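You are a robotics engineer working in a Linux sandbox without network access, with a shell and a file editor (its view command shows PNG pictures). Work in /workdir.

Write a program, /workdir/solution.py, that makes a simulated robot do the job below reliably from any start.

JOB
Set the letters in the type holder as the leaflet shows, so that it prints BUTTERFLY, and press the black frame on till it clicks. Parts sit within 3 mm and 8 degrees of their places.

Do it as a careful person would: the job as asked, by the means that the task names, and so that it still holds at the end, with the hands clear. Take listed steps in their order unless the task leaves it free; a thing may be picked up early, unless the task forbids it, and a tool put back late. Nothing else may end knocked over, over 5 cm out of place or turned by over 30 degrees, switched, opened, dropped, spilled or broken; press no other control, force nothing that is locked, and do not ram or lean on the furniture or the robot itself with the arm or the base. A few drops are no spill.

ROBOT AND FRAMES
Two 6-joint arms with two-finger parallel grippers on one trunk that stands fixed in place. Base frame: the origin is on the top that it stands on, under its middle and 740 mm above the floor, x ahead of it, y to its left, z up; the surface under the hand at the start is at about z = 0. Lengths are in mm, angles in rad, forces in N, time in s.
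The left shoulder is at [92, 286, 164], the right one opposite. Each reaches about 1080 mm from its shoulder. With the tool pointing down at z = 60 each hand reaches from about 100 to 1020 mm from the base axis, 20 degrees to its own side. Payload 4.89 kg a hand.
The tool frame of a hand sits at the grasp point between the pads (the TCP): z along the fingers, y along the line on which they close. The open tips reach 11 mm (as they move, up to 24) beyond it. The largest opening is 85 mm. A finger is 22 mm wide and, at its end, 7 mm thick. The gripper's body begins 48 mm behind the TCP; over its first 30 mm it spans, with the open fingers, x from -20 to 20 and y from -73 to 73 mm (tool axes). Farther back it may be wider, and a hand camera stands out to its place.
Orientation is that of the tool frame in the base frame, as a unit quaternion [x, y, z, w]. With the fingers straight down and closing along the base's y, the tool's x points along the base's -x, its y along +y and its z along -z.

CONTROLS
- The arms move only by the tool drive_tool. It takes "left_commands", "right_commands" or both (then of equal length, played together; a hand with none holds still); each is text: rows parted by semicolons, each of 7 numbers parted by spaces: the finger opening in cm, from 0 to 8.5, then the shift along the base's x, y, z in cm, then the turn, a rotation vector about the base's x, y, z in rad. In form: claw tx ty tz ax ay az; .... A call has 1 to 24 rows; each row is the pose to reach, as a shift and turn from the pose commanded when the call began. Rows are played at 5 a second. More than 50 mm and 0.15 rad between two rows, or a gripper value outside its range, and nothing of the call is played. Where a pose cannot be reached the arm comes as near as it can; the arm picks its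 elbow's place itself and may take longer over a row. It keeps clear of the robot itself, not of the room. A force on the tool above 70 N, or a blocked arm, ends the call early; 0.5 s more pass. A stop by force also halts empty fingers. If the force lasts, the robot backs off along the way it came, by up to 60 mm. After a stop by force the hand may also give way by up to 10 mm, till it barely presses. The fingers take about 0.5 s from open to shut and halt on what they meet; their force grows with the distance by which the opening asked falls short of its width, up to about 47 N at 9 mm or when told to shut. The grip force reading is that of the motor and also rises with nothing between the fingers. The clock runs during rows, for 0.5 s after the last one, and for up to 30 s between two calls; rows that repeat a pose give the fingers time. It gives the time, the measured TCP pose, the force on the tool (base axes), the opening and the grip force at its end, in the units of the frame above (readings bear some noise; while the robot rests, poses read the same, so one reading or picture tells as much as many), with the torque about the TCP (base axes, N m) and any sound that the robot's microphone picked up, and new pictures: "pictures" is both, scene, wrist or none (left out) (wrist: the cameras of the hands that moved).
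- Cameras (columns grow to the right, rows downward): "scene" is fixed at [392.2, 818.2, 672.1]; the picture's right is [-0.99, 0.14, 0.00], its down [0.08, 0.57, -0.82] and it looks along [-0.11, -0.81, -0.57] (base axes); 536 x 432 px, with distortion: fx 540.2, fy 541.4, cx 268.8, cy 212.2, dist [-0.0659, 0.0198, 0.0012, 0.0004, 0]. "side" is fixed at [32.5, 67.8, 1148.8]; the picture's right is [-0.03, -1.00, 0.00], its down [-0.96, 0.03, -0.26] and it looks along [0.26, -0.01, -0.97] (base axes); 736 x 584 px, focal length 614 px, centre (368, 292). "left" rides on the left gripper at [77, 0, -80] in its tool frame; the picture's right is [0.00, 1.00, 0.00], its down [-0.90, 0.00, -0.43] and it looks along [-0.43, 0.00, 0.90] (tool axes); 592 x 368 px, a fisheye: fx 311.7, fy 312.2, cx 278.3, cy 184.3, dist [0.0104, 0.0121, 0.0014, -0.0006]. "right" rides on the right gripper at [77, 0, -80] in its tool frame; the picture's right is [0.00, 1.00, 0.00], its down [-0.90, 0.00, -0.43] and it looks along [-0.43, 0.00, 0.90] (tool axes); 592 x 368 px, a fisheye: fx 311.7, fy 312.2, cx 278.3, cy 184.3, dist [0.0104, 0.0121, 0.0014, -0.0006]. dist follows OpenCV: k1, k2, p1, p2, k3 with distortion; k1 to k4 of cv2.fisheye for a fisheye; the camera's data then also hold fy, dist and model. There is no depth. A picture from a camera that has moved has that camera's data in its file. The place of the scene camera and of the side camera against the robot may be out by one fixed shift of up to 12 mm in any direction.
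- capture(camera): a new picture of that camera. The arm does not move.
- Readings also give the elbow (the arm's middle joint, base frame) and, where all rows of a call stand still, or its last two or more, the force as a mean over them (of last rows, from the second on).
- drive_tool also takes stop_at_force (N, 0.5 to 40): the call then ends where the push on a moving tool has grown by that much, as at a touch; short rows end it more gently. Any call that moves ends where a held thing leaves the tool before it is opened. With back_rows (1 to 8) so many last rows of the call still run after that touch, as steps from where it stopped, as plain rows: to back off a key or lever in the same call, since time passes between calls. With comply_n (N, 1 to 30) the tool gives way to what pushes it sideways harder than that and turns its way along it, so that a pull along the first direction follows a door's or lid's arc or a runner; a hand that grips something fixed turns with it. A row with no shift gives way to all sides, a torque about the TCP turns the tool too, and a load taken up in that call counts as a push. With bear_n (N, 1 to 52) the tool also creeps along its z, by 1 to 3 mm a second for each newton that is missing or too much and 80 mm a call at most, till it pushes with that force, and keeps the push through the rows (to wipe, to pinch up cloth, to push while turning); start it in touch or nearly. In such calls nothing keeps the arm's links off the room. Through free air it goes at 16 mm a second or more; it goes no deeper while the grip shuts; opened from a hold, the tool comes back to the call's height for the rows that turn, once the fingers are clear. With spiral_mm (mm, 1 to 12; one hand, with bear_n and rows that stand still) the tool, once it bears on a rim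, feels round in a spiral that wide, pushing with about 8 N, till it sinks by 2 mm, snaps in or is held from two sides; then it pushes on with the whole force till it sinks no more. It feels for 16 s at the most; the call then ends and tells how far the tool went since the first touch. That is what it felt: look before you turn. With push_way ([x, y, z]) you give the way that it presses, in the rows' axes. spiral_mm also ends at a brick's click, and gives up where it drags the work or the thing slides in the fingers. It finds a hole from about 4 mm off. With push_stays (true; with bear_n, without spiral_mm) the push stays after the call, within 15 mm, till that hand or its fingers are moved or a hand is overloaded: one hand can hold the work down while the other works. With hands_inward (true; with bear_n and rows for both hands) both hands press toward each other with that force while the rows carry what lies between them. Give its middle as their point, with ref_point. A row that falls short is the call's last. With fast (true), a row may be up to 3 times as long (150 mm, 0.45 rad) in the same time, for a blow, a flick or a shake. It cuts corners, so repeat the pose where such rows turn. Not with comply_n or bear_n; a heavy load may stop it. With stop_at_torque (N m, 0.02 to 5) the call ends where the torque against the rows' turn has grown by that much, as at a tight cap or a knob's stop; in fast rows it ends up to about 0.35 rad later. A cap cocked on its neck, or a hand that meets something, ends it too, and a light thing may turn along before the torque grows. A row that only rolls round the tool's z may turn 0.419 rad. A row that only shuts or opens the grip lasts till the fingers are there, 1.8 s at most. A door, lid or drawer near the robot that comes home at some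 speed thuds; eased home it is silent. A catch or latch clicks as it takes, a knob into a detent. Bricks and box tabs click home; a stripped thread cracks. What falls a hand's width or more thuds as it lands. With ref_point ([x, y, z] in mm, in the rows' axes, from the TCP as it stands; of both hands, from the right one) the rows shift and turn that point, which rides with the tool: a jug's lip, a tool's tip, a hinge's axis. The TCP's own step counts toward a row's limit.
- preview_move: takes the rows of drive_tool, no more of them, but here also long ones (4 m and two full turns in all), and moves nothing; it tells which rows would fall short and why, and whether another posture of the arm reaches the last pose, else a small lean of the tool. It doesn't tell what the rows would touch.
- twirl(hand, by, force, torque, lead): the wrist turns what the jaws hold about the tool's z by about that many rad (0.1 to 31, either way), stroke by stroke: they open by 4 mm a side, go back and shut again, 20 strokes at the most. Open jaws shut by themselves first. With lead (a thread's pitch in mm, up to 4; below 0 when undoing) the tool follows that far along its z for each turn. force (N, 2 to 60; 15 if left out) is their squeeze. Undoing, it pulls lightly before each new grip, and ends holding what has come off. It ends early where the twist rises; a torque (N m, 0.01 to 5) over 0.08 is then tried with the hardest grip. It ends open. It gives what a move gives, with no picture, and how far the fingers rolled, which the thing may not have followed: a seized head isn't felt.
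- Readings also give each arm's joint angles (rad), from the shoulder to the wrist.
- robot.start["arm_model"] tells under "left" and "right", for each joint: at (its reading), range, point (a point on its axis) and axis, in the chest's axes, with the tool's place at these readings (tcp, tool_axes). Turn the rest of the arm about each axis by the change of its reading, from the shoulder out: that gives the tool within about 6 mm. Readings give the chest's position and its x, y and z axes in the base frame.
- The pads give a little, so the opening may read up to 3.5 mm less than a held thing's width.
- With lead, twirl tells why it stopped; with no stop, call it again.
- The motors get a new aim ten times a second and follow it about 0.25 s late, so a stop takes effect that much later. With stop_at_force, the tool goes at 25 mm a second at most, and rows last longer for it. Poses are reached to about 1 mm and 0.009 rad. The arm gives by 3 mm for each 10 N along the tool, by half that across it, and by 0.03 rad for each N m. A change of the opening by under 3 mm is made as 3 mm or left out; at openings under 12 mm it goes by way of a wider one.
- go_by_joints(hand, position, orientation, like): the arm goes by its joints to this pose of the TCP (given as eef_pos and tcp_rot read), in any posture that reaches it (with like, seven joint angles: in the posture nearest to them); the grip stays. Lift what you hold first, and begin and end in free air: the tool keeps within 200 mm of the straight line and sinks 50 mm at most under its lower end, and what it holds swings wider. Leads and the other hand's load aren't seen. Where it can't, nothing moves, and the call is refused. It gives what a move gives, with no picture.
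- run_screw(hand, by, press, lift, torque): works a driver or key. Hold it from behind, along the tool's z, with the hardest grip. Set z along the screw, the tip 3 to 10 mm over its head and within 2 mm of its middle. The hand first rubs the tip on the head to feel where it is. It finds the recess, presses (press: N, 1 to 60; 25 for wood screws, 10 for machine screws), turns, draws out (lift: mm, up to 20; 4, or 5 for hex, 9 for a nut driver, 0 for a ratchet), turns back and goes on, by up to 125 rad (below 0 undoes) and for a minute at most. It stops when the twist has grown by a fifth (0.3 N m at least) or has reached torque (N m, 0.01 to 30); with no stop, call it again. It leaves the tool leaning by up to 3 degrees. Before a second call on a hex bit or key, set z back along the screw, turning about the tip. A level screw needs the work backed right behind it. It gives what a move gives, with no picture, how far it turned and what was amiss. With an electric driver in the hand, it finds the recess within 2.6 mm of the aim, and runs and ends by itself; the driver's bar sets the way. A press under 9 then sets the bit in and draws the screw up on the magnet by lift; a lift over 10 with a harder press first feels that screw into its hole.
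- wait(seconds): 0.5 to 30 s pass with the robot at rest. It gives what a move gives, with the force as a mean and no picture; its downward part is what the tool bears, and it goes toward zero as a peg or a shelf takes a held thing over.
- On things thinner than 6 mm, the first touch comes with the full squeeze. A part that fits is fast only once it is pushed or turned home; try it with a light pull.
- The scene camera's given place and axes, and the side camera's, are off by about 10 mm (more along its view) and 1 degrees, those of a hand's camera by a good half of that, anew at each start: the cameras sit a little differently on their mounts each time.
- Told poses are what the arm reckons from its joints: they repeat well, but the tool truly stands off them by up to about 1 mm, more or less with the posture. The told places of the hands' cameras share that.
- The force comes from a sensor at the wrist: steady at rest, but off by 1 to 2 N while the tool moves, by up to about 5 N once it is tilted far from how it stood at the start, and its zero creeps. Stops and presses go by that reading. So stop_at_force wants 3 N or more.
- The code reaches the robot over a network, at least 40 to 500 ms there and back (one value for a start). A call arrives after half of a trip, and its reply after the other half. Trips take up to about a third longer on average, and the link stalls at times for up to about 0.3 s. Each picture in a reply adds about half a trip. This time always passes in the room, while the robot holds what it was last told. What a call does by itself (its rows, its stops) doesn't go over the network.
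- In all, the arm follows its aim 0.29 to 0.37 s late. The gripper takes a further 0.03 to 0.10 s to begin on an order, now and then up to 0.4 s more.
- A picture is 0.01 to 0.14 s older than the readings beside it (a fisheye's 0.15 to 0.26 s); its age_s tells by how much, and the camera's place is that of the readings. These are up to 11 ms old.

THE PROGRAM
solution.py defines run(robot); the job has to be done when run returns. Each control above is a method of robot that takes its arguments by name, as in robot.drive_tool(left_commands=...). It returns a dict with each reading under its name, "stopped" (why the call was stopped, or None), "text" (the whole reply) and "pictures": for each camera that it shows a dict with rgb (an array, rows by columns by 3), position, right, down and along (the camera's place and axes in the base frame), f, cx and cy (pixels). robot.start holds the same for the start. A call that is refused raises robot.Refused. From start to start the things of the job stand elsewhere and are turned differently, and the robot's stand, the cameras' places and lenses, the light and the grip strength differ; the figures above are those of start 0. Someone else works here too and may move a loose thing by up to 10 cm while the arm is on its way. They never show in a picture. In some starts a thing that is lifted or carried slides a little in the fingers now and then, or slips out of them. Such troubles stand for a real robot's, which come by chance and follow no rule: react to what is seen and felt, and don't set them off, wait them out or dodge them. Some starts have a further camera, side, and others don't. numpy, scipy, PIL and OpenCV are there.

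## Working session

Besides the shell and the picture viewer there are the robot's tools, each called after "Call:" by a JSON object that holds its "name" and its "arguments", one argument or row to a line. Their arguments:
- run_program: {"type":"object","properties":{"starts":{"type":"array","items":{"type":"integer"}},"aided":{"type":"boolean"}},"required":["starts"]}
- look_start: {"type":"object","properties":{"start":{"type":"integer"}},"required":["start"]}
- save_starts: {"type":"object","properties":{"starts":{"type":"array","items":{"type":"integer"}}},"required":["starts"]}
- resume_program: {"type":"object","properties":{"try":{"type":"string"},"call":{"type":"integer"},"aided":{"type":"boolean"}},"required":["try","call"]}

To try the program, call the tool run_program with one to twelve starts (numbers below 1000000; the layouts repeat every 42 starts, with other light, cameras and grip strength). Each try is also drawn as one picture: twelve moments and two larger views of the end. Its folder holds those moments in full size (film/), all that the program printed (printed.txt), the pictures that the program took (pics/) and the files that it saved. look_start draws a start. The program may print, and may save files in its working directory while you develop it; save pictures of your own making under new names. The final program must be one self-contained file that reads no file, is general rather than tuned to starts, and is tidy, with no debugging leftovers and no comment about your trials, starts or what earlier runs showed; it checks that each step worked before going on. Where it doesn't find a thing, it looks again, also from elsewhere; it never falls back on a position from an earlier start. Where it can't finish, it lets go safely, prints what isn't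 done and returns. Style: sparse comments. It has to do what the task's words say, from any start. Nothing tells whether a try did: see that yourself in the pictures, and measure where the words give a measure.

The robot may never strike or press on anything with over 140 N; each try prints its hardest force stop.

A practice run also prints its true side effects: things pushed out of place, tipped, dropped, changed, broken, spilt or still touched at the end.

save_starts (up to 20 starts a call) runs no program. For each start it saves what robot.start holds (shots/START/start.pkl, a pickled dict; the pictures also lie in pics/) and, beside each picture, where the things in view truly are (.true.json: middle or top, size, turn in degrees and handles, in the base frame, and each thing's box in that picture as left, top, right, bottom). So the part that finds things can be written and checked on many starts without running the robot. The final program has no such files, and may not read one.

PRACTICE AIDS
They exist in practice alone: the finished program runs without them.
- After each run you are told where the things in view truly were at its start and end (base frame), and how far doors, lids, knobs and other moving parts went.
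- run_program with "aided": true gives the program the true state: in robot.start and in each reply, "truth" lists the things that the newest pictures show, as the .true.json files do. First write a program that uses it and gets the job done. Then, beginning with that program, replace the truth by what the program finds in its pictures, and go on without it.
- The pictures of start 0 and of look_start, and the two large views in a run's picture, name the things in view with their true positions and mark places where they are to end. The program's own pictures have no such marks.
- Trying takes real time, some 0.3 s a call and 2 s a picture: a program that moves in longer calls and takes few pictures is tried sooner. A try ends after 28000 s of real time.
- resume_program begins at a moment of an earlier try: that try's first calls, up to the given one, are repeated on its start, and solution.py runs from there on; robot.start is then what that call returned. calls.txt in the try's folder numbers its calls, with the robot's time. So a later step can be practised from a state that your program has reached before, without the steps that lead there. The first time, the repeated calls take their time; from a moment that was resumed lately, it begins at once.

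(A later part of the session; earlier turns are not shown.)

```bash
cd /workdir && cat src/k_job.py
```

```text
# ---------------------------------------------------------------- the job

SQUEEZE, RAILS_GAP = 9, 25
NUDGES = [(0, 0), (-0.9, 0), (0.9, 0), (0, 0.9), (0, -0.9), (0, 0), (-1.5, 0.7), (1.5, -0.7), (-1.5, -0.7), (1.5, 0.7)]


class Job:
    def __init__(self, robot):
        self.scene = Scene(robot)
        self.planner = Planner(self.scene)
        self.arm = self.thing = self.held = self.width = self.source = None
        self.clicked, self.mishaps = False, []

    # ---- holding things

    def creep(self, goal, force=6):
        """Move slowly until something is touched. Tells whether it was."""
        return self.checked(self.arm.slide(goal, stride=2, stop_at_force=force))

    def guide(self, goal, **options):
        """A straight move with a load that should touch nothing. Tells what stopped it, if anything did."""
        return self.checked(self.arm.slide(goal, stop_at_force=12, **options))

    def carry(self, goal, **options):
        try:
            self.scene.travel(self.arm, goal, **options)
        except Trouble as trouble:
            self.checked(str(trouble))
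            raise
        self.checked(None)

    def checked(self, stopped):
        """Make sure after a move that the load is still there."""
        if self.thing and stopped and 'left the tool' in stopped:
            note('left', self.arm.gap)  # dev
            self.arm.grip(self.arm.opening)
        if self.thing and self.arm.gap < self.width - 5:
            self.mishaps.append(place(self.arm.tcp))
            self.let_go()
            self.scene.rise(self.arm)
            raise Lost(place(self.arm.tcp))
        return stopped

    def approach(self, thing, grasp):
        """Bring the open hand near a thing, and take a picture."""
        scene, path = self.scene, grasp.way_in(thing)
        self.arm = grasp.arm
        if scene.room(self.arm, path, grasp.opening + 8, idle=grasp.idle).min() > 4:
            grasp.opening += 8
        scene.park(scene.other(self.arm), grasp.idle)
        scene.travel(self.arm, pose(grasp.away) @ grasp.tool(thing), grasp.opening, [path], hold=2, pictures='wrist')
        return scene.snap(self.arm)

    def take(self, thing, grasp):
        arm, tool = self.arm, grasp.tool(thing)
        near = pose(0.7 * grasp.away) @ tool
        stopped = arm.follow(np.concatenate([line(arm.aim, near), line(near, tool)]), stride=10, stop_at_force=8)
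        if not stopped:
            arm.grip(grasp.width - SQUEEZE)
            note('gap', arm.gap)  # dev
        if stopped or abs(arm.gap - grasp.width + 1) > 3:
            self.mishaps.append(thing.middle)
            arm.grip(grasp.opening)
            arm.withdraw(grasp.away)
            raise Trouble(stopped or 'the grip missed')
        self.scene.replace(thing, None)
        self.thing, self.width, self.source = thing, grasp.width, (tool @ inv(grasp.grip), grasp.away)
        self.hold(inv(grasp.grip))
        self.guide(pose(grasp.away) @ tool)

    def hold(self, T):
        self.held, self.scene.load = T, self.thing.shape.boxes.at(T)

    def let_go(self):
        self.thing, self.scene.load = None, Boxes()
        self.arm.grip(self.width + SPARE)

    def measure_hold(self, view):
        """See how the load sits in the fingers."""
        shape, T = self.thing.shape, view.tool @ self.held
        shifts = grid(np.arange(-8, 9), [0], np.arange(-5, 11)) @ view.tool[:3, :3].T
        poses = displaced(T, np.outer(np.linspace(-0.3, 0.3, 13), [0, 0, 0, *view.tool[:3, 1]]))
        scores = search(shape, poses, shifts, [view], 2) - 0.004 * norm(shifts, axis=1)
        i, j = np.unravel_index(np.argmax(scores), scores.shape)
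        guesses = [Thing(shape, T, HELD), Thing(shape, pose(shifts[j]) @ poses[i], HELD)]
        matches = [fit([guess], [view], (3, 2, 1.5)) for guess in guesses]
        best = int(matches[1] > matches[0] + 0.07)
        note('hold', np.array(matches), offset(T, guesses[best].pose))  # dev
        if matches[best] > 0.3:
            self.hold(inv(view.tool) @ guesses[best].pose)

    def put_down(self, stand, away):
        thing, arm = self.thing, self.arm
        self.carry(pose(away) @ stand @ inv(self.held), hold=2, pictures='wrist')
        self.measure_hold(self.scene.snap(arm))
        tool = stand @ inv(self.held)
        if not self.guide(pose(6 * unit(away)) @ tool):
            self.creep(pose(-4 * Z) @ tool, 4)
        note('put', place(arm.tcp) - place(tool))  # dev
        thing.pose = thing.expected = pose((place(arm.tcp) - place(tool)) * [1, 1, 0]) @ stand
        self.let_go()
        self.scene.things.append(thing)
        arm.withdraw(away)

    def put_back(self):
        """Return the load, if there is one, to where it came from."""
        if self.thing:
            try:
                self.put_down(*self.source)
            except Lost as lost:
                self.scene.miss(lost.where)

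    def sight_holder(self, over):
        """Bring the load over the holder, wherever that stands now, and see how it is held."""
        scene = self.scene
        for _ in range(3):
            before = scene.holder.middle
            self.carry(scene.holder.pose @ over @ inv(self.held), hold=2, pictures='wrist')
            view = scene.snap(self.arm)
            if not scene.follow_holder(view, 40, 0.1, scene.load.at(view.tool)):
                scene.recover_holder(self.arm)
            if norm(scene.holder.middle - before) < 8:
                return self.measure_hold(view)
        raise Trouble('the holder does not stay in its place')

    def lower(self, seat, nudge, clear):
        """Let the load down from the clear height onto its seat. Goes up again, and tells so, if it catches."""
        tool = seat @ pose([*nudge, 0]) @ inv(self.held)
        self.checked(self.arm.slide(pose(clear * Z) @ tool))
        self.creep(pose(-2 * Z) @ tool)
        note('down', nudge, place(inv(seat) @ self.arm.tcp @ self.held))  # dev
        if place(self.arm.tcp)[2] - place(tool)[2] < 4.5:
            return True
        self.checked(self.arm.slide(pose(clear * Z) @ tool))
        return False

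    def hover(self, seat, height):
        """Go level, and then down, to a height over a seat. Tells what stopped it, if anything did."""
        goal = pose(height * Z) @ seat @ inv(self.held)
        self.checked(self.arm.slide(pose(max(0, place(self.arm.aim)[2] - place(goal)[2]) * Z) @ goal))
        return self.guide(goal, hold=2, pictures='wrist')

    # ---- the stamps

    def pick(self, stamp, grasp):
        """Take a stamp after a last look at it, unless that look calls for a new plan."""
        seen = self.scene.review(stamp, self.approach(stamp, grasp))
        if seen:
            change = offset(stamp.pose, seen.pose)
            note('seen', seen.letter, seen.match, seen.likeness, change)  # dev
            if seen.letter == stamp.letter and norm(change[3:]) < 0.25:
                if self.scene.room(self.arm, grasp.way_in(seen), grasp.opening, [seen]).min() > 0.5:
                    self.take(seen, grasp)
                elif norm(change[:3]) < 1:
                    raise NoWay('no room for the fingers')

    def enter(self, index):
        """Lower the held stamp into its pocket, feeling about if it catches."""
        scene = self.scene
        for nudge in NUDGES:
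            if nudge == (0, 0):
                stopped = self.hover(scene.seat(index), 15)
                view = scene.snap(self.arm)
                if stopped or not scene.follow_holder(view, 0, 0, scene.load.at(view.tool)):
                    raise Trouble(stopped or 'the holder has moved')
                self.measure_hold(view)
                if index and apply(inv(self.held), [(-11, 0, 8), (-11, 0, 24)])[:, 0].max() > PITCH - 6.8:
                    raise Trouble('the fingers would meet the letter before')
            if self.lower(scene.seat(index) @ pose(-0.3 * X), nudge, 13):
                return
        raise Trouble('the stamp does not go in')

    def insert(self, index):
        scene, arm, stamp = self.scene, self.arm, self.thing
        self.sight_holder(pose(82 * Z))
        try:
            self.enter(index)
        except Trouble:
            self.guide(pose(45 * Z) @ arm.aim)
            scene.recover_holder(arm)
            raise
        self.let_go()
        arm.withdraw(55 * Z, hold=2, pictures='wrist')
        view = scene.snap(arm)
        scene.follow_holder(view, 0, 0, stamp.shape.boxes.at(scene.seat(index)))
        if not self.sits(index, view) and not self.sits(index, scene.look(place(scene.seat(index)), 150)):
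            raise Lost(place(scene.seat(index)))
        stamp.pose = scene.seat(index)
        scene.seated.append(stamp)
        scene.things.append(stamp)

    def sits(self, index, view):
        """Whether the view shows the right letter, the right way round, in a pocket."""
        seat = self.scene.seat(index)
        stamp = Stamp(seat, HELD)
        if view:
            stamp.study([view], self.scene.in_the_way(self.scene.seated[index:index + 1]))
        miss = offset(seat, stamp.pose)
        note('sits', stamp.letter, stamp.match, stamp.likeness, miss)  # dev
        return stamp.letter == WORD[index] and norm(miss[:3]) < 3 and norm(miss[3:]) < 0.14

    def advance(self, stamps, deliver):
        """Deliver one of the stamps, or bring it a step closer to that. Tells whether there was a way to try."""
        for stamp in sorted(stamps, key=lambda stamp: (len(stamp.failed), tilt(stamp.pose) > 0.6, -stamp.merit)):
            for grasp in self.planner.plans(stamp):
                note('>', stamp.letter, stamp.middle, round(np.degrees(tilt(stamp.pose))), grasp.name, grasp.stand is not None and place(grasp.stand))  # dev
                try:
                    self.pick(stamp, grasp)
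                    if self.thing and grasp.stand is None:
                        deliver()
                    elif self.thing:
                        self.thing.renew()
                        self.put_down(grasp.stand, grasp.stand_away)
                except Lost as lost:
                    note('lost', lost.where)  # dev
                    self.scene.miss(lost.where)
                except Trouble as trouble:
                    note('trouble', trouble)  # dev
                    stamp.failed.add(grasp.name)
                    if isinstance(trouble, NoWay) and not self.thing and stamp in self.scene.things:
                        continue
                    self.put_back()
                    for other in self.scene.stamps:
                        other.looks += other.failed is stamp.failed
                    self.scene.leads.append(stamp.middle)
                return True
        return False

    def bring(self, letter, deliver, done):
        """Find a stamp with the letter, stand it up if need be, and deliver it."""
        stuck = 0
        for _ in range(25):
            stamps = self.scene.candidates(letter)
            if not done() and not self.advance(stamps, deliver):
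                stuck += 1
                if stuck > 3:
                    raise Trouble(f'no arm can take the stamp {letter}')
                for stamp in stamps:
                    stamp.failed.clear()
                    stamp.looks += 1
                    self.scene.leads.append(stamp.middle)
            if done():
                return
        raise Trouble(f'too many attempts with the stamp {letter}')

    def set_letter(self, index):
        self.bring(WORD[index], lambda: self.insert(index), lambda: len(self.scene.seated) > index)

    def restore_spare(self, letter, home):
        """After a mishap near a spare stamp, see that it stands as it stood."""
        def in_place():
            misses = [offset(home, stamp.pose) for stamp in self.scene.stamps if stamp.letter == letter]
            return any(norm(miss[:3]) < 35 and norm(miss[3:]) < 0.4 for miss in misses)

        if any(norm((mishap - place(home))[:2]) < 170 for mishap in self.mishaps):
            self.scene.leads = [place(home)]
            self.bring(letter, lambda: self.put_down(home, APPROACH * Z), in_place)

    # ---- the frame

    def pick_frame(self, plans, earlier_view):
        """Take the frame in the first of these ways that the arm can come in for."""
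        scene = self.scene
        for grasp in plans:
            note('> frame', scene.frame.middle, yaw(scene.frame.pose), grasp.name)  # dev
            try:
                view = self.approach(scene.frame, grasp)
            except NoWay:
                continue
            if not scene.follow_frame([view] if scene.frame.slack is LEVEL else [earlier_view, view]):
                raise Lost(scene.frame.middle)
            self.take(scene.frame, grasp)
            return grasp
        raise Trouble('no arm can take the frame')

    def turn_frame_over(self, path):
        frame = self.thing
        self.carry(pose(20 * Z) @ path[0])
        for tool in path:
            if self.guide(tool, stride=15) and self.guide(tool, stride=15):
                raise Trouble('the frame does not pivot')
        self.let_go()
        self.scene.things.append(frame)
        self.arm.withdraw(APPROACH * Z)

    def lower_frame(self):
        scene, frame = self.scene, self.thing
        for nudge in NUDGES:
            if nudge == (0, 0):
                self.sight_holder(pose([0, -55, 75]))
                self.hover(scene.frame_seat(), 25)
                self.arm.sounds = ''
            if self.lower(scene.frame_seat(), nudge, 24):
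                frame.pose = scene.frame_seat()
                scene.things.append(frame)
                return self.let_go()
        raise Trouble('the frame does not go over the letters')

    def press_frame(self):
        """Press on both rails with the fingertips, harder and harder, until it clicks."""
        arm = self.arm
        above = self.scene.frame_seat() @ pose((14 + fingertip(RAILS_GAP)) * Z) @ pose(R=self.held[:3, :3].T)
        arm.withdraw(16 * Z)
        arm.grip(RAILS_GAP)
        for along in 0, 40, -40:
            tool = above @ pose(along * X)
            arm.slide(tool)
            self.creep(pose(-10 * Z) @ tool)
            for force in range(16, 49, 8):
                if not self.clicked:
                    arm.drive(np.zeros((8, 6)), bear_n=force)
                    self.clicked = 'snap' in arm.sounds or 'click' in arm.sounds
                    note('press', force, place(arm.tcp), arm.force, arm.sounds)  # dev
            arm.withdraw(10 * Z)
            if self.clicked:
                return

    def fit_frame(self):
        """A frame that has fallen and then does not click lies on its wrong face: it goes back to its rest to be turned over."""
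        scene, planner = self.scene, self.planner
        hint, fallen, upside_down = None, False, False
        for _ in range(14):
            try:
                view, hint = scene.sight_frame(hint), None
                if upside_down and norm(scene.frame.middle - place(scene.frame_home)) < 25:
                    self.turn_frame_over(self.pick_frame(planner.flips(scene.frame), view).path)
                    upside_down = False
                    continue
                seat = None if upside_down else scene.frame_seat()
                grasp = self.pick_frame(planner.frame_plans(scene.frame, seat, scene.frame_home), view)
                if grasp.stand is None:
                    self.lower_frame()
                    self.press_frame()
                    upside_down = fallen
                else:
                    scene.frame.slack = LEVEL
                    self.put_down(grasp.stand, grasp.stand_away)
            except Lost as lost:
                note('lost', lost.where)  # dev
                hint, fallen, upside_down = lost.where, True, False
            except Trouble as trouble:
                note('trouble', trouble)  # dev
                self.put_back()
            if self.clicked:
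                return
        raise Trouble('the frame does not click on')

    # ---- the whole

    def work(self):
        self.scene.survey()
        spares = {stamp.letter: stamp.pose for stamp in self.scene.stamps if stamp.likeness > 0.85 and stamp.letter not in WORD}
        note('survey', self.scene.holder.middle, self.scene.frame and self.scene.frame.middle, self.scene.leaflet in self.scene.things, ''.join(s.letter or '?' for s in self.scene.stamps), *spares)  # dev
        checkpoint(self, 's')  # dev
        for index in range(len(WORD)):
            self.set_letter(index)
            checkpoint(self, index)  # dev
        self.fit_frame()
        for letter, home in spares.items():
            self.restore_spare(letter, home)

    def leave(self):
        """Put down what is still held, and lift both hands clear."""
        try:
            self.put_back()
        except Trouble:
            self.creep(pose(-place(self.arm.aim)[2] * Z) @ self.arm.aim, 4)
            self.let_go()
        for arm in self.scene.arms:
            self.scene.rise(arm, 220)


def run(robot):
    job = Job(robot)
    try:
        job.work()
    except (Trouble, robot.Refused) as trouble:
        missing = WORD[len(job.scene.seated):]
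        left = 'a spare stamp may be out of place' if job.clicked else 'the frame is not on'
        print(f'Not done ({trouble}): ' + (f'the letters {missing} are not set, and ' if missing else '') + left + '.')
    else:
        print(f'{WORD} is set, and the frame has clicked on.')
    job.leave()
```

```bash
cd /workdir && cat src/a_geom.py src/b_arm.py src/c_view.py
```

```text
"""Set the stamps of BUTTERFLY in the type holder and press the black frame on.

Everything is found with the hand cameras, by fitting edge models of the things
to pictures. Lengths are in mm, angles in rad, poses are 4 x 4 matrices.
"""
import functools
import heapq
import itertools

import cv2
import numpy as np
from numpy.linalg import inv, norm
from scipy.optimize import least_squares
from scipy.spatial.transform import Rotation

WORD = 'BUTTERFLY'
X, Y, Z = np.eye(3)


class Trouble(Exception):
    """A step did not work."""


class NoWay(Trouble):
    """The arm cannot get there."""


class Lost(Trouble):
    """A thing is not where it should be."""

    def __init__(self, where):
        super().__init__('a thing is not where it should be')
        self.where = where


# ---------------------------------------------------------------- geometry

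def dot(a, b):
    return (a * b).sum(-1)


def unit(v):
    return v / norm(v, axis=-1, keepdims=True)


def rot(v):
    v = np.array(v, float)
    return Rotation.from_rotvec(v.reshape(-1, 3)).as_matrix().reshape(v.shape + (3,))


def rotvec(R):
    return Rotation.from_matrix(R.reshape(-1, 3, 3)).as_rotvec().reshape(R.shape[:-1])


def pose(p=(0, 0, 0), R=np.eye(3)):
    p, R = np.asarray(p, float), np.asarray(R, float)
    T = np.zeros(np.broadcast_shapes(p.shape[:-1], R.shape[:-2]) + (4, 4))
    T[..., :3, :3], T[..., :3, 3], T[..., 3, 3] = R, p, 1
    return T


def turn(axis, angle):
    return pose(R=rot(np.multiply.outer(angle, axis)))


def twist(v):
    return pose(v[:3], rot(v[3:]))


def place(T):
    return T[..., :3, 3]


def yaw(T):
    return np.arctan2(T[1, 0], T[0, 0])


def apply(T, points):
    return np.asarray(points) @ np.swapaxes(T[..., :3, :3], -1, -2) + (place(T) if T.ndim == 2 else place(T)[..., None, :])


def offset(a, b):
    """Shift and turn, in base axes, that lead from pose a to pose b."""
    return np.concatenate([place(b) - place(a), rotvec(b[..., :3, :3] @ a[:3, :3].T)], -1)


def displaced(T, step):
    return pose(place(T) + step[..., :3], rot(step[..., 3:]) @ T[:3, :3])


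def line(a, b, spacing=8):
    step = offset(a, b)
    count = int(max(norm(step[:3]) / spacing, norm(step[3:]) / 0.025)) + 1
    return displaced(a, np.outer(np.arange(1, count + 1) / count, step))


def grid(*axes):
    return np.stack(np.meshgrid(*axes, indexing='ij'), -1).reshape(-1, len(axes)).astype(float)


def segment_distance(a, b, c, d):
    u, v, w = b - a, d - c, a - c
    uu, uv, vv, uw, vw = dot(u, u), dot(u, v), dot(v, v), dot(u, w), dot(v, w)
    s = np.clip((uv * vw - vv * uw) / (uu * vv - uv * uv + 1e-6), 0, 1)
    t = np.clip((uv * s + vw) / vv, 0, 1)
    s = np.clip((uv * t - uw) / uu, 0, 1)
    return norm(w + s[..., None] * u - t[..., None] * v, axis=-1)


class Boxes:
    """A set of oriented boxes."""

    def __init__(self, poses=np.zeros((0, 4, 4)), halves=np.zeros((0, 3))):
        self.poses, self.halves = poses, halves

    @classmethod
    def spanning(cls, *spans):
        """Each span is (x0, x1, y0, y1, z0, z1)."""
        spans = np.array(spans, float).reshape(-1, 3, 2)
        return cls(pose(spans.mean(2)), abs(spans[..., 1] - spans[..., 0]) / 2)

    def __add__(self, other):
        return Boxes(np.concatenate([self.poses, other.poses]), np.concatenate([self.halves, other.halves]))

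    def at(self, T):
        return Boxes(T @ self.poses, self.halves)

    def grown(self, by):
        return Boxes(self.poses, self.halves + by)

    def local(self, points):
        return np.einsum('...bi,bij->...bj', points[..., None, :] - place(self.poses), self.poses[:, :3, :3])

    def distance(self, points):
        """From each point to the nearest box; below zero inside."""
        beyond = abs(self.local(points)) - self.halves
        return (norm(np.maximum(beyond, 0), axis=-1) + np.minimum(beyond.max(-1), 0)).min(-1, initial=1e3)

    def hide(self, points, eye):
        start = self.local(points)
        way = self.local(eye) - start + 1e-9
        t0, t1 = (-self.halves - start) / way, (self.halves - start) / way
        enter, leave = np.minimum(t0, t1).max(-1), np.maximum(t0, t1).min(-1)
        return (np.maximum(enter, 0) < np.minimum(leave, 1)).any(-1)

    def gap_to(self, other, poses, most=40):
        """Lower bound of the distance to the other boxes, with these carried to each of the poses."""
        mine = poses[:, None] @ self.poses
        size = norm(self.halves, axis=1)
        least = np.full(mine.shape[:2], float(most))
        for local, half in zip(inv(other.poses), other.halves):
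            near = (abs(apply(local, place(mine))) - half).max(-1) < size + most
            if near.any():
                T, halves = local @ mine[near], self.halves[near.nonzero()[1]]
                R, p = T[:, :3, :3], place(T)
                theirs = abs(p) - half - dot(abs(R), halves[:, None])
                own = abs((R * p[..., None]).sum(-2)) - halves - half @ abs(R)
                least[near] = np.minimum(least[near], np.maximum(theirs, own).max(-1))
        return least.min(-1, initial=most)


# ---------------------------------------------------------------- the arms

DOWN = pose(R=np.diag([-1, 1, -1]))
MOUNT = pose([77, 0, -80], np.column_stack([Y, unit(np.array([-.9026, 0, -.4305])), unit(np.array([-.4305, 0, .9026]))]))
MOUNT_SLACK = np.array([5, 5, 9, 0.01, 0.01, 0.01])
JOINT_LOW = np.array([-2.6, -1.5, 0.3, -1.0, 0.35, -2.95])
JOINT_HIGH = np.array([2.6, 1.85, 2.74, 4.6, 2.8, 2.95])
POLE = [(0 * Z, 30 * Z, 62), (20 * X + 80 * Z, -90 * X + 80 * Z, 42), (-30 * X + 60 * Z, -300 * X + 900 * Z, 63)]
WIDE = 85


def fingertip(gap):
    """How far the fingers reach beyond the TCP."""
    return np.interp(gap, [18, 42, 60, 85], [24.2, 22.1, 18.9, 11])


def hand_boxes(gap, fingers_only=False):
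    """Fingers, body and camera in the tool frame."""
    tip, inner = fingertip(gap), gap / 2
    spans = []
    for side in (-1, 1):
        spans += [(-11, 11, side * inner, side * (inner + 7.5), tip - 12, tip),
                  (-11, 11, side * inner, side * (inner + 13.5), tip - 45, tip - 12),
                  (-17, 17, side * inner, side * min(inner + 42, 74), -50, tip - 45)]
    if not fingers_only:
        spans += [(-20, 20, -64 - gap / 9, 64 + gap / 9, -95, -48), (-40, 40, -42, 42, -165, -92),
                  (62, 101, -17, 17, -119, -79), (-59, -39, -20, 20, -125, -83)]
    return Boxes.spanning(*spans)


class Arm:
    def __init__(self, robot, side):
        self.robot, self.side = robot, side
        self.sign = 1 if side == 'right' else -1
        self.shoulder = np.array([60, -420 * self.sign, 164.])
        self.mount, self.sounds = pose(), ''
        self.read(robot.start)
        self.aim = self.tcp
        self.opening = WIDE

    def read(self, reply):
        def value(name):
            return np.array(reply[f'{self.side}_{name}'], float)
        self.tcp = pose(value('eef_pos'), Rotation.from_quat(value('tcp_rot')).as_matrix())
        self.joints = np.delete(value('joint angles'), 2)
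        self.gap, self.force = float(value('finger_gap')), value('force')
        self.reply = reply
        self.sounds += str(reply.get('heard', ''))

    def plane(self, azimuth):
        """Radial and sideways axes of the arm's plane."""
        c, s = np.cos(azimuth), self.sign * np.sin(azimuth)
        return np.stack([c, s, 0 * c], -1), self.sign * np.stack([-s, c, 0 * c], -1)

    def chain(self, joints):
        """Tool poses, and the links as capsules: those of the upper arm, and those from the forearm on."""
        radial, side = self.plane(joints[..., 0])
        q = np.moveaxis(joints, -1, 0)[..., None]
        upper, fore, wrist = (np.sin(t) * radial + np.cos(t) * Z for t in (q[1], q[1] + q[2], q[1] + q[2] - q[3] + np.pi / 2))
        z = np.cos(q[4]) * side + np.sin(q[4]) * np.cross(self.sign * side, wrist)
        x = -wrist * np.cos(q[5]) - self.sign * np.cross(z, wrist) * np.sin(q[5])
        y = np.cross(z, x)
        base = self.shoulder + 0 * side
        elbow = base + 425 * upper
        w1 = elbow + 392 * fore
        w2 = w1 + 134 * side
        tcp = w2 + 100 * wrist + 242.2 * z
        trunk = [(base - 150 * Z, base - 140 * Z, 95), (base - 100 * Z, base + 13 * Z, 97),
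                 (base + 38 * side, base + 137 * side, 95), (base + 138 * side, elbow + 138 * side, 68),
                 (elbow + 20 * side, elbow + 150 * side, 75), (elbow + 7 * side, w1 + 7 * side, 52)]
        hand = [(w1 - 13 * side, w2, 42), (w2 - 7 * wrist, w2 + 95 * wrist, 49), (tcp - 262 * z, tcp - 80 * z, 41),
                (tcp - 72 * z - 42 * y, tcp - 72 * z + 42 * y, 21), (tcp - 101 * z + 30 * x, tcp - 101 * z + 80 * x, 14),
                (tcp - 40 * z, tcp + 7 * z, 19)]
        return pose(tcp, np.stack([x, y, z], -1)), trunk, hand

    def solve(self, T):
        """Joint angles with the elbow up; nan where there are none."""
        x, z = T[..., :3, 0], T[..., :3, 2]
        centre = place(T) - 242.2 * z - self.shoulder
        with np.errstate(invalid='ignore', divide='ignore'):
            q0 = self.sign * np.arctan2(centre[..., 1], centre[..., 0]) - np.arcsin(134 / norm(centre[..., :2], axis=-1))
            radial, side = self.plane(q0)
            q4 = np.arccos(dot(z, side))
            wrist = np.cross(z, self.sign * side) / np.sin(q4)[..., None]
            out, up = dot(centre - 100 * wrist, radial), (centre - 100 * wrist)[..., 2]
            q2 = np.arccos((out ** 2 + up ** 2 - 425 ** 2 - 392 ** 2) / (2 * 425 * 392))
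            q1 = np.arctan2(out, up) - np.arctan2(392 * np.sin(q2), 425 + 392 * np.cos(q2))
            q3 = q1 + q2 + np.pi - (np.arctan2(dot(wrist, radial), wrist[..., 2]) + np.pi / 2) % (2 * np.pi)
            q5 = np.arctan2(-self.sign * dot(x, np.cross(z, wrist)), -dot(x, wrist))
        return np.stack([q0, q1, q2, q3, q4, q5], -1)

    def links(self, joints=None):
        _, trunk, hand = self.chain(self.joints if joints is None else joints)
        return trunk + hand

    def freedom(self, joints, others):
        """Room, in mm, to the joints' ends, the arm's own links and the other capsules."""
        _, trunk, hand = self.chain(joints)
        pairs = itertools.chain(itertools.product(trunk[:4], hand[1:]), itertools.product(trunk[5:], hand[3:]),
                                itertools.product(others, trunk[3:] + hand))
        room = 200 * np.minimum(joints - JOINT_LOW, JOINT_HIGH - joints).min(-1)
        for (a, b, r), (c, d, s) in pairs:
            room = np.minimum(room, segment_distance(a, b, c, d) - r - s)
        return np.nan_to_num(room, nan=-1e3)

    def rows(self, steps, opening):
        text = ';'.join('%.2f %.4f %.4f %.4f %.5f %.5f %.5f' % (opening / 10, *step[:3] / 10, *step[3:]) for step in steps)
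        return {f'{self.side}_commands': text}

    def drive(self, steps, opening=None, **options):
        """One call; the steps lead from the commanded pose. Tells why it was stopped, if it was."""
        self.opening = self.opening if opening is None else opening
        self.read(self.robot.drive_tool(**self.rows(steps, self.opening), **options))
        self.aim = displaced(self.aim, steps[-1])
        miss = offset(self.aim, self.tcp)
        slack = np.repeat([0.9, 0.008], 3)
        if norm(miss[:3]) > 3 or norm(miss[3:]) > 0.03:
            slack = 0.5 * slack * (abs(miss) < slack)
        self.aim = displaced(self.aim, miss - np.clip(miss, -slack, slack))
        return self.reply['stopped']

    def follow(self, path, opening=None, hold=0, stride=46, **options):
        """Run along closely spaced poses in as few rows as are allowed."""
        while len(path):
            steps, picked, last = offset(self.aim, path), [], np.zeros(6)
            for i, step in enumerate(steps):
                ahead = steps[min(i + 1, len(steps) - 1)] - last
                if i == len(steps) - 1 or norm(ahead[:3]) > stride or norm(ahead[3:]) > 0.145:
                    picked.append(step)
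                    last = step
                    if len(picked) == 24 - hold or norm(step[3:]) > 2.7:
                        break
            end, path = path[i], path[i + 1:]
            extra = {k: v for k, v in options.items() if k != 'pictures' or not len(path)}
            stopped = self.drive(picked + [last] * (0 if len(path) else hold), opening, **extra)
            if stopped or norm(offset(end, self.tcp)[:3]) > 4 or norm(offset(end, self.tcp)[3:]) > 0.04:
                return stopped or 'fell short'
        return None

    def slide(self, goal, opening=None, **options):
        return self.follow(line(self.aim, goal, options.get('stride', 32) / 4), opening, **options)

    def withdraw(self, shift, **options):
        """Move away from what the hand touches; losing that touch may end a call early."""
        goal = pose(shift) @ self.aim
        return self.slide(goal, **options) and self.slide(goal, **options)

    def grip(self, opening):
        self.drive(np.zeros((3, 6)), opening)

    def confirms(self, paths):
        """Whether the robot itself finds these paths within reach."""
        total = sum(len(path) for path in paths)
        counts = [1 + (24 - len(paths)) * len(path) // total for path in paths]
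        some = [path[np.linspace(len(path) - 1, 0, count, endpoint=False).astype(int)[::-1]] for path, count in zip(paths, counts)]
        steps = offset(self.aim, np.concatenate(some))
        for before, step in zip(steps[:-1], steps[1:]):
            if dot(before[3:], step[3:]) < -4:
                step[3:] -= 2 * np.pi * unit(step[3:])
        return 'fall short' not in self.robot.preview_move(**self.rows(steps, self.opening))['text']


# ---------------------------------------------------------------- pictures

BINS = 12


def sample(image, uv):
    flat = uv.reshape(-1, 2).astype(np.float32)
    padded = np.resize(flat, (-(-max(len(flat), 1) // 1024), 1024, 2))
    values = cv2.remap(image, padded, None, cv2.INTER_CUBIC, borderMode=cv2.BORDER_REPLICATE)
    return values.reshape(-1, *image.shape[2:])[:len(flat)].reshape(uv.shape[:-1] + image.shape[2:])


def blur(image, sigma):
    return cv2.GaussianBlur(image, (0, 0), sigma)


def disc(radius):
    return cv2.getStructuringElement(cv2.MORPH_ELLIPSE, (2 * radius + 1, 2 * radius + 1))


class View:
    """A picture of a hand camera, with the capsules of the robot's links as they stood."""

    def __init__(self, arm, picture, links):
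        self.arm, self.lens, self.links = arm, picture, links
        axes = Rotation.from_matrix(np.column_stack([picture['right'], picture['down'], picture['along']])).as_matrix()
        self.tool = pose(place(arm.tcp), axes @ MOUNT[:3, :3].T)
        self.fingers = hand_boxes(arm.gap, True).at(self.tool)
        self.rgb = picture['rgb']
        self.size = np.array(self.rgb.shape[1::-1])
        self.noise = np.median(norm(np.diff(self.tone, axis=1), axis=2))
        self.known = np.full(self.rgb.shape[:2], np.nan, np.float32)
        self.focal, self.centre = np.array([picture['f'], picture['fy']]), np.array([picture['cx'], picture['cy']])

    @property
    def camera(self):
        return self.tool @ MOUNT @ self.arm.mount

    @property
    def eye(self):
        return place(self.camera)

    @property
    def tone(self):
        return self.filtered()[0]

    def bend(self, angle):
        return angle * np.polyval([*self.lens['dist'][::-1], 1], angle ** 2)

    def pixels(self, local):
        radius = norm(local[..., :2], axis=-1, keepdims=True) + 1e-9
        return self.centre + self.focal * local[..., :2] / radius * self.bend(np.arctan2(radius, local[..., 2:]))

    def project(self, points):
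        camera = self.camera
        return self.pixels((points - place(camera)) @ camera[:3, :3])

    def rays(self, uv):
        flat = (uv - self.centre) / self.focal
        radius = norm(flat, axis=-1, keepdims=True) + 1e-9
        angles = np.linspace(0, 1.5, 300)
        angle = np.interp(radius, self.bend(angles), angles)
        return np.concatenate([flat / radius * np.sin(angle), np.cos(angle)], -1) @ self.camera[:3, :3].T

    def ground(self, uv, height):
        """Where the rays of these pixels meet a level."""
        rays = self.rays(uv)
        return self.eye + rays * (height - self.eye[2]) / np.minimum(rays[..., 2:], -0.05)

    def shows(self, points, boxes=Boxes(), margin=4):
        """Whether the points are in the picture, and behind neither the robot nor the boxes."""
        uv, eye = self.project(points), self.eye
        seen = ((uv > margin) & (uv < self.size - 1 - margin)).all(-1)
        seen[seen] = ~(self.fingers.grown(1) + boxes).hide(points[seen], eye)
        for a, b, radius in self.links:
            seen[seen] = segment_distance(a, b, eye, points[seen]) > radius - 12
        return seen

    @functools.lru_cache(maxsize=48)
    def filtered(self):
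        """Tones with even noise; the strength, from 0 to 1, and the direction of sharp edges."""
        tone = blur(np.sqrt(self.rgb.astype(np.float32) + 8), 0.6)
        dy, dx = np.gradient(blur(tone, 0.6), axis=(0, 1))
        xx, xy, yy = (blur(dot(a, b), 0.7) for a, b in ((dx, dx), (dx, dy), (dy, dy)))
        slope = np.sqrt(np.hypot(xx - yy, 2 * xy))
        sharp = slope - 0.8 * cv2.morphologyEx(slope, cv2.MORPH_OPEN, disc(4))
        sharp = np.maximum(sharp - 1.5 * np.median(sharp), 0)
        ridge = np.clip(4 * slope / (cv2.dilate(slope, disc(1)) + 1e-6) - 3, 0, 1)
        return tone, ridge * sharp / (sharp + 0.12), np.arctan2(2 * xy, xx - yy) / 2

    def discount(self, points, directions):
        """Let these edges, which are explained, speak for nothing else."""
        for a, b in self.project(points[:, None] + directions[:, None] * [[-5], [5]]):
            cv2.line(self.known, a.round().astype(int), b.round().astype(int), np.arctan2(*(b - a) * [1, -1]), 4)
        View.evidence.cache_clear()

    def is_known(self, uv, normals):
        u, v = uv.round().astype(int).T
        return np.cos(2 * (np.arctan2(normals[:, 1], normals[:, 0]) - self.known[v, u])) > 0.6

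    def fresh_edges(self):
        _, strength, direction = self.filtered()
        return strength * ~(np.cos(2 * (direction - self.known)) > 0.3), direction

    def evidence(self, reach):
        """For each direction of an edge's normal, how much speaks for such an edge within reach of each pixel."""
        strength, direction = self.fresh_edges()
        maps = np.array([strength * np.maximum(np.cos(2 * (direction - i * np.pi / BINS)), 0) ** 3 for i in range(BINS)])
        maps = np.array([blur(cv2.dilate(m, disc(reach - 1)), 0.4 * reach + 0.3) for m in maps])
        return np.pad(maps - 0.7 * maps.mean(0), ((0, 0), (1, 1), (1, 1)))

    def clutter(self, points, radius):
        """How many edges of differing directions lie within so many mm of each point."""
        strength, direction = self.fresh_edges()
        sums = cv2.integral(np.maximum(strength - 0.2, 0)[..., None] * np.dstack([direction * 0 + 1, np.cos(2 * direction), np.sin(2 * direction)]))
        uv, half = self.project(points), radius * self.focal / norm(points - self.eye, axis=1, keepdims=True)
        (u0, v0), (u1, v1) = (np.clip(uv + side * half + 1, 0, self.size).astype(int).T for side in (-1, 1))
        inside = sums[v1, u1] - sums[v0, u1] - sums[v1, u0] + sums[v0, u0]
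        return (inside[:, 0] - norm(inside[:, 1:], axis=1)) / half[:, 0]

    def chroma(self, points):
        """Logarithms of red and of blue over green."""
        logs = np.log(sample(self.tone, self.project(points)))
        return 2 * (logs[:, ::2] - logs[:, 1:2])

    def trace(self, points, directions):
        """Pixels of edge points and the edges' normals, which point to their right."""
        uv = self.project(points)
        along = unit(self.project(points + 0.1 * directions) - uv + 1e-9)
        return uv, along[..., ::-1] * [-1, 1]

    def find_edges(self, uv, normals, colours, reach):
        """Distance along each normal to the edge nearby, and its contrast."""
        steps = np.arange(-reach - 1, reach + 1.01, 0.25)
        across, along = uv[:, None] + steps[:, None] * normals[:, None], normals[:, None, ::-1] * [1, -1]
        profiles = (sample(self.tone, across - 0.7 * along) + sample(self.tone, across + 0.7 * along)) / 2
        change, steps = profiles[:, 4:] - profiles[:, :-4], steps[2:-2]
        slope = np.where(colours.any(1)[:, None], dot(change, colours[:, None]), norm(change, axis=2))
        before, here, after = slope[:, :-2], slope[:, 1:-1], slope[:, 2:]
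        peaks = np.where((here >= before) & (here > after), np.maximum(here, 0), 0)
        pick = np.arange(len(uv)), np.argmax(np.sqrt(peaks) * np.exp(-0.5 * (steps[1:-1] / reach) ** 2), 1)
        shift = (before - after)[pick] / np.minimum((before - 2 * here + after)[pick], -1e-6) / 8
        return steps[1:-1][pick[1]] + np.clip(shift, -0.25, 0.25), peaks[pick]
```

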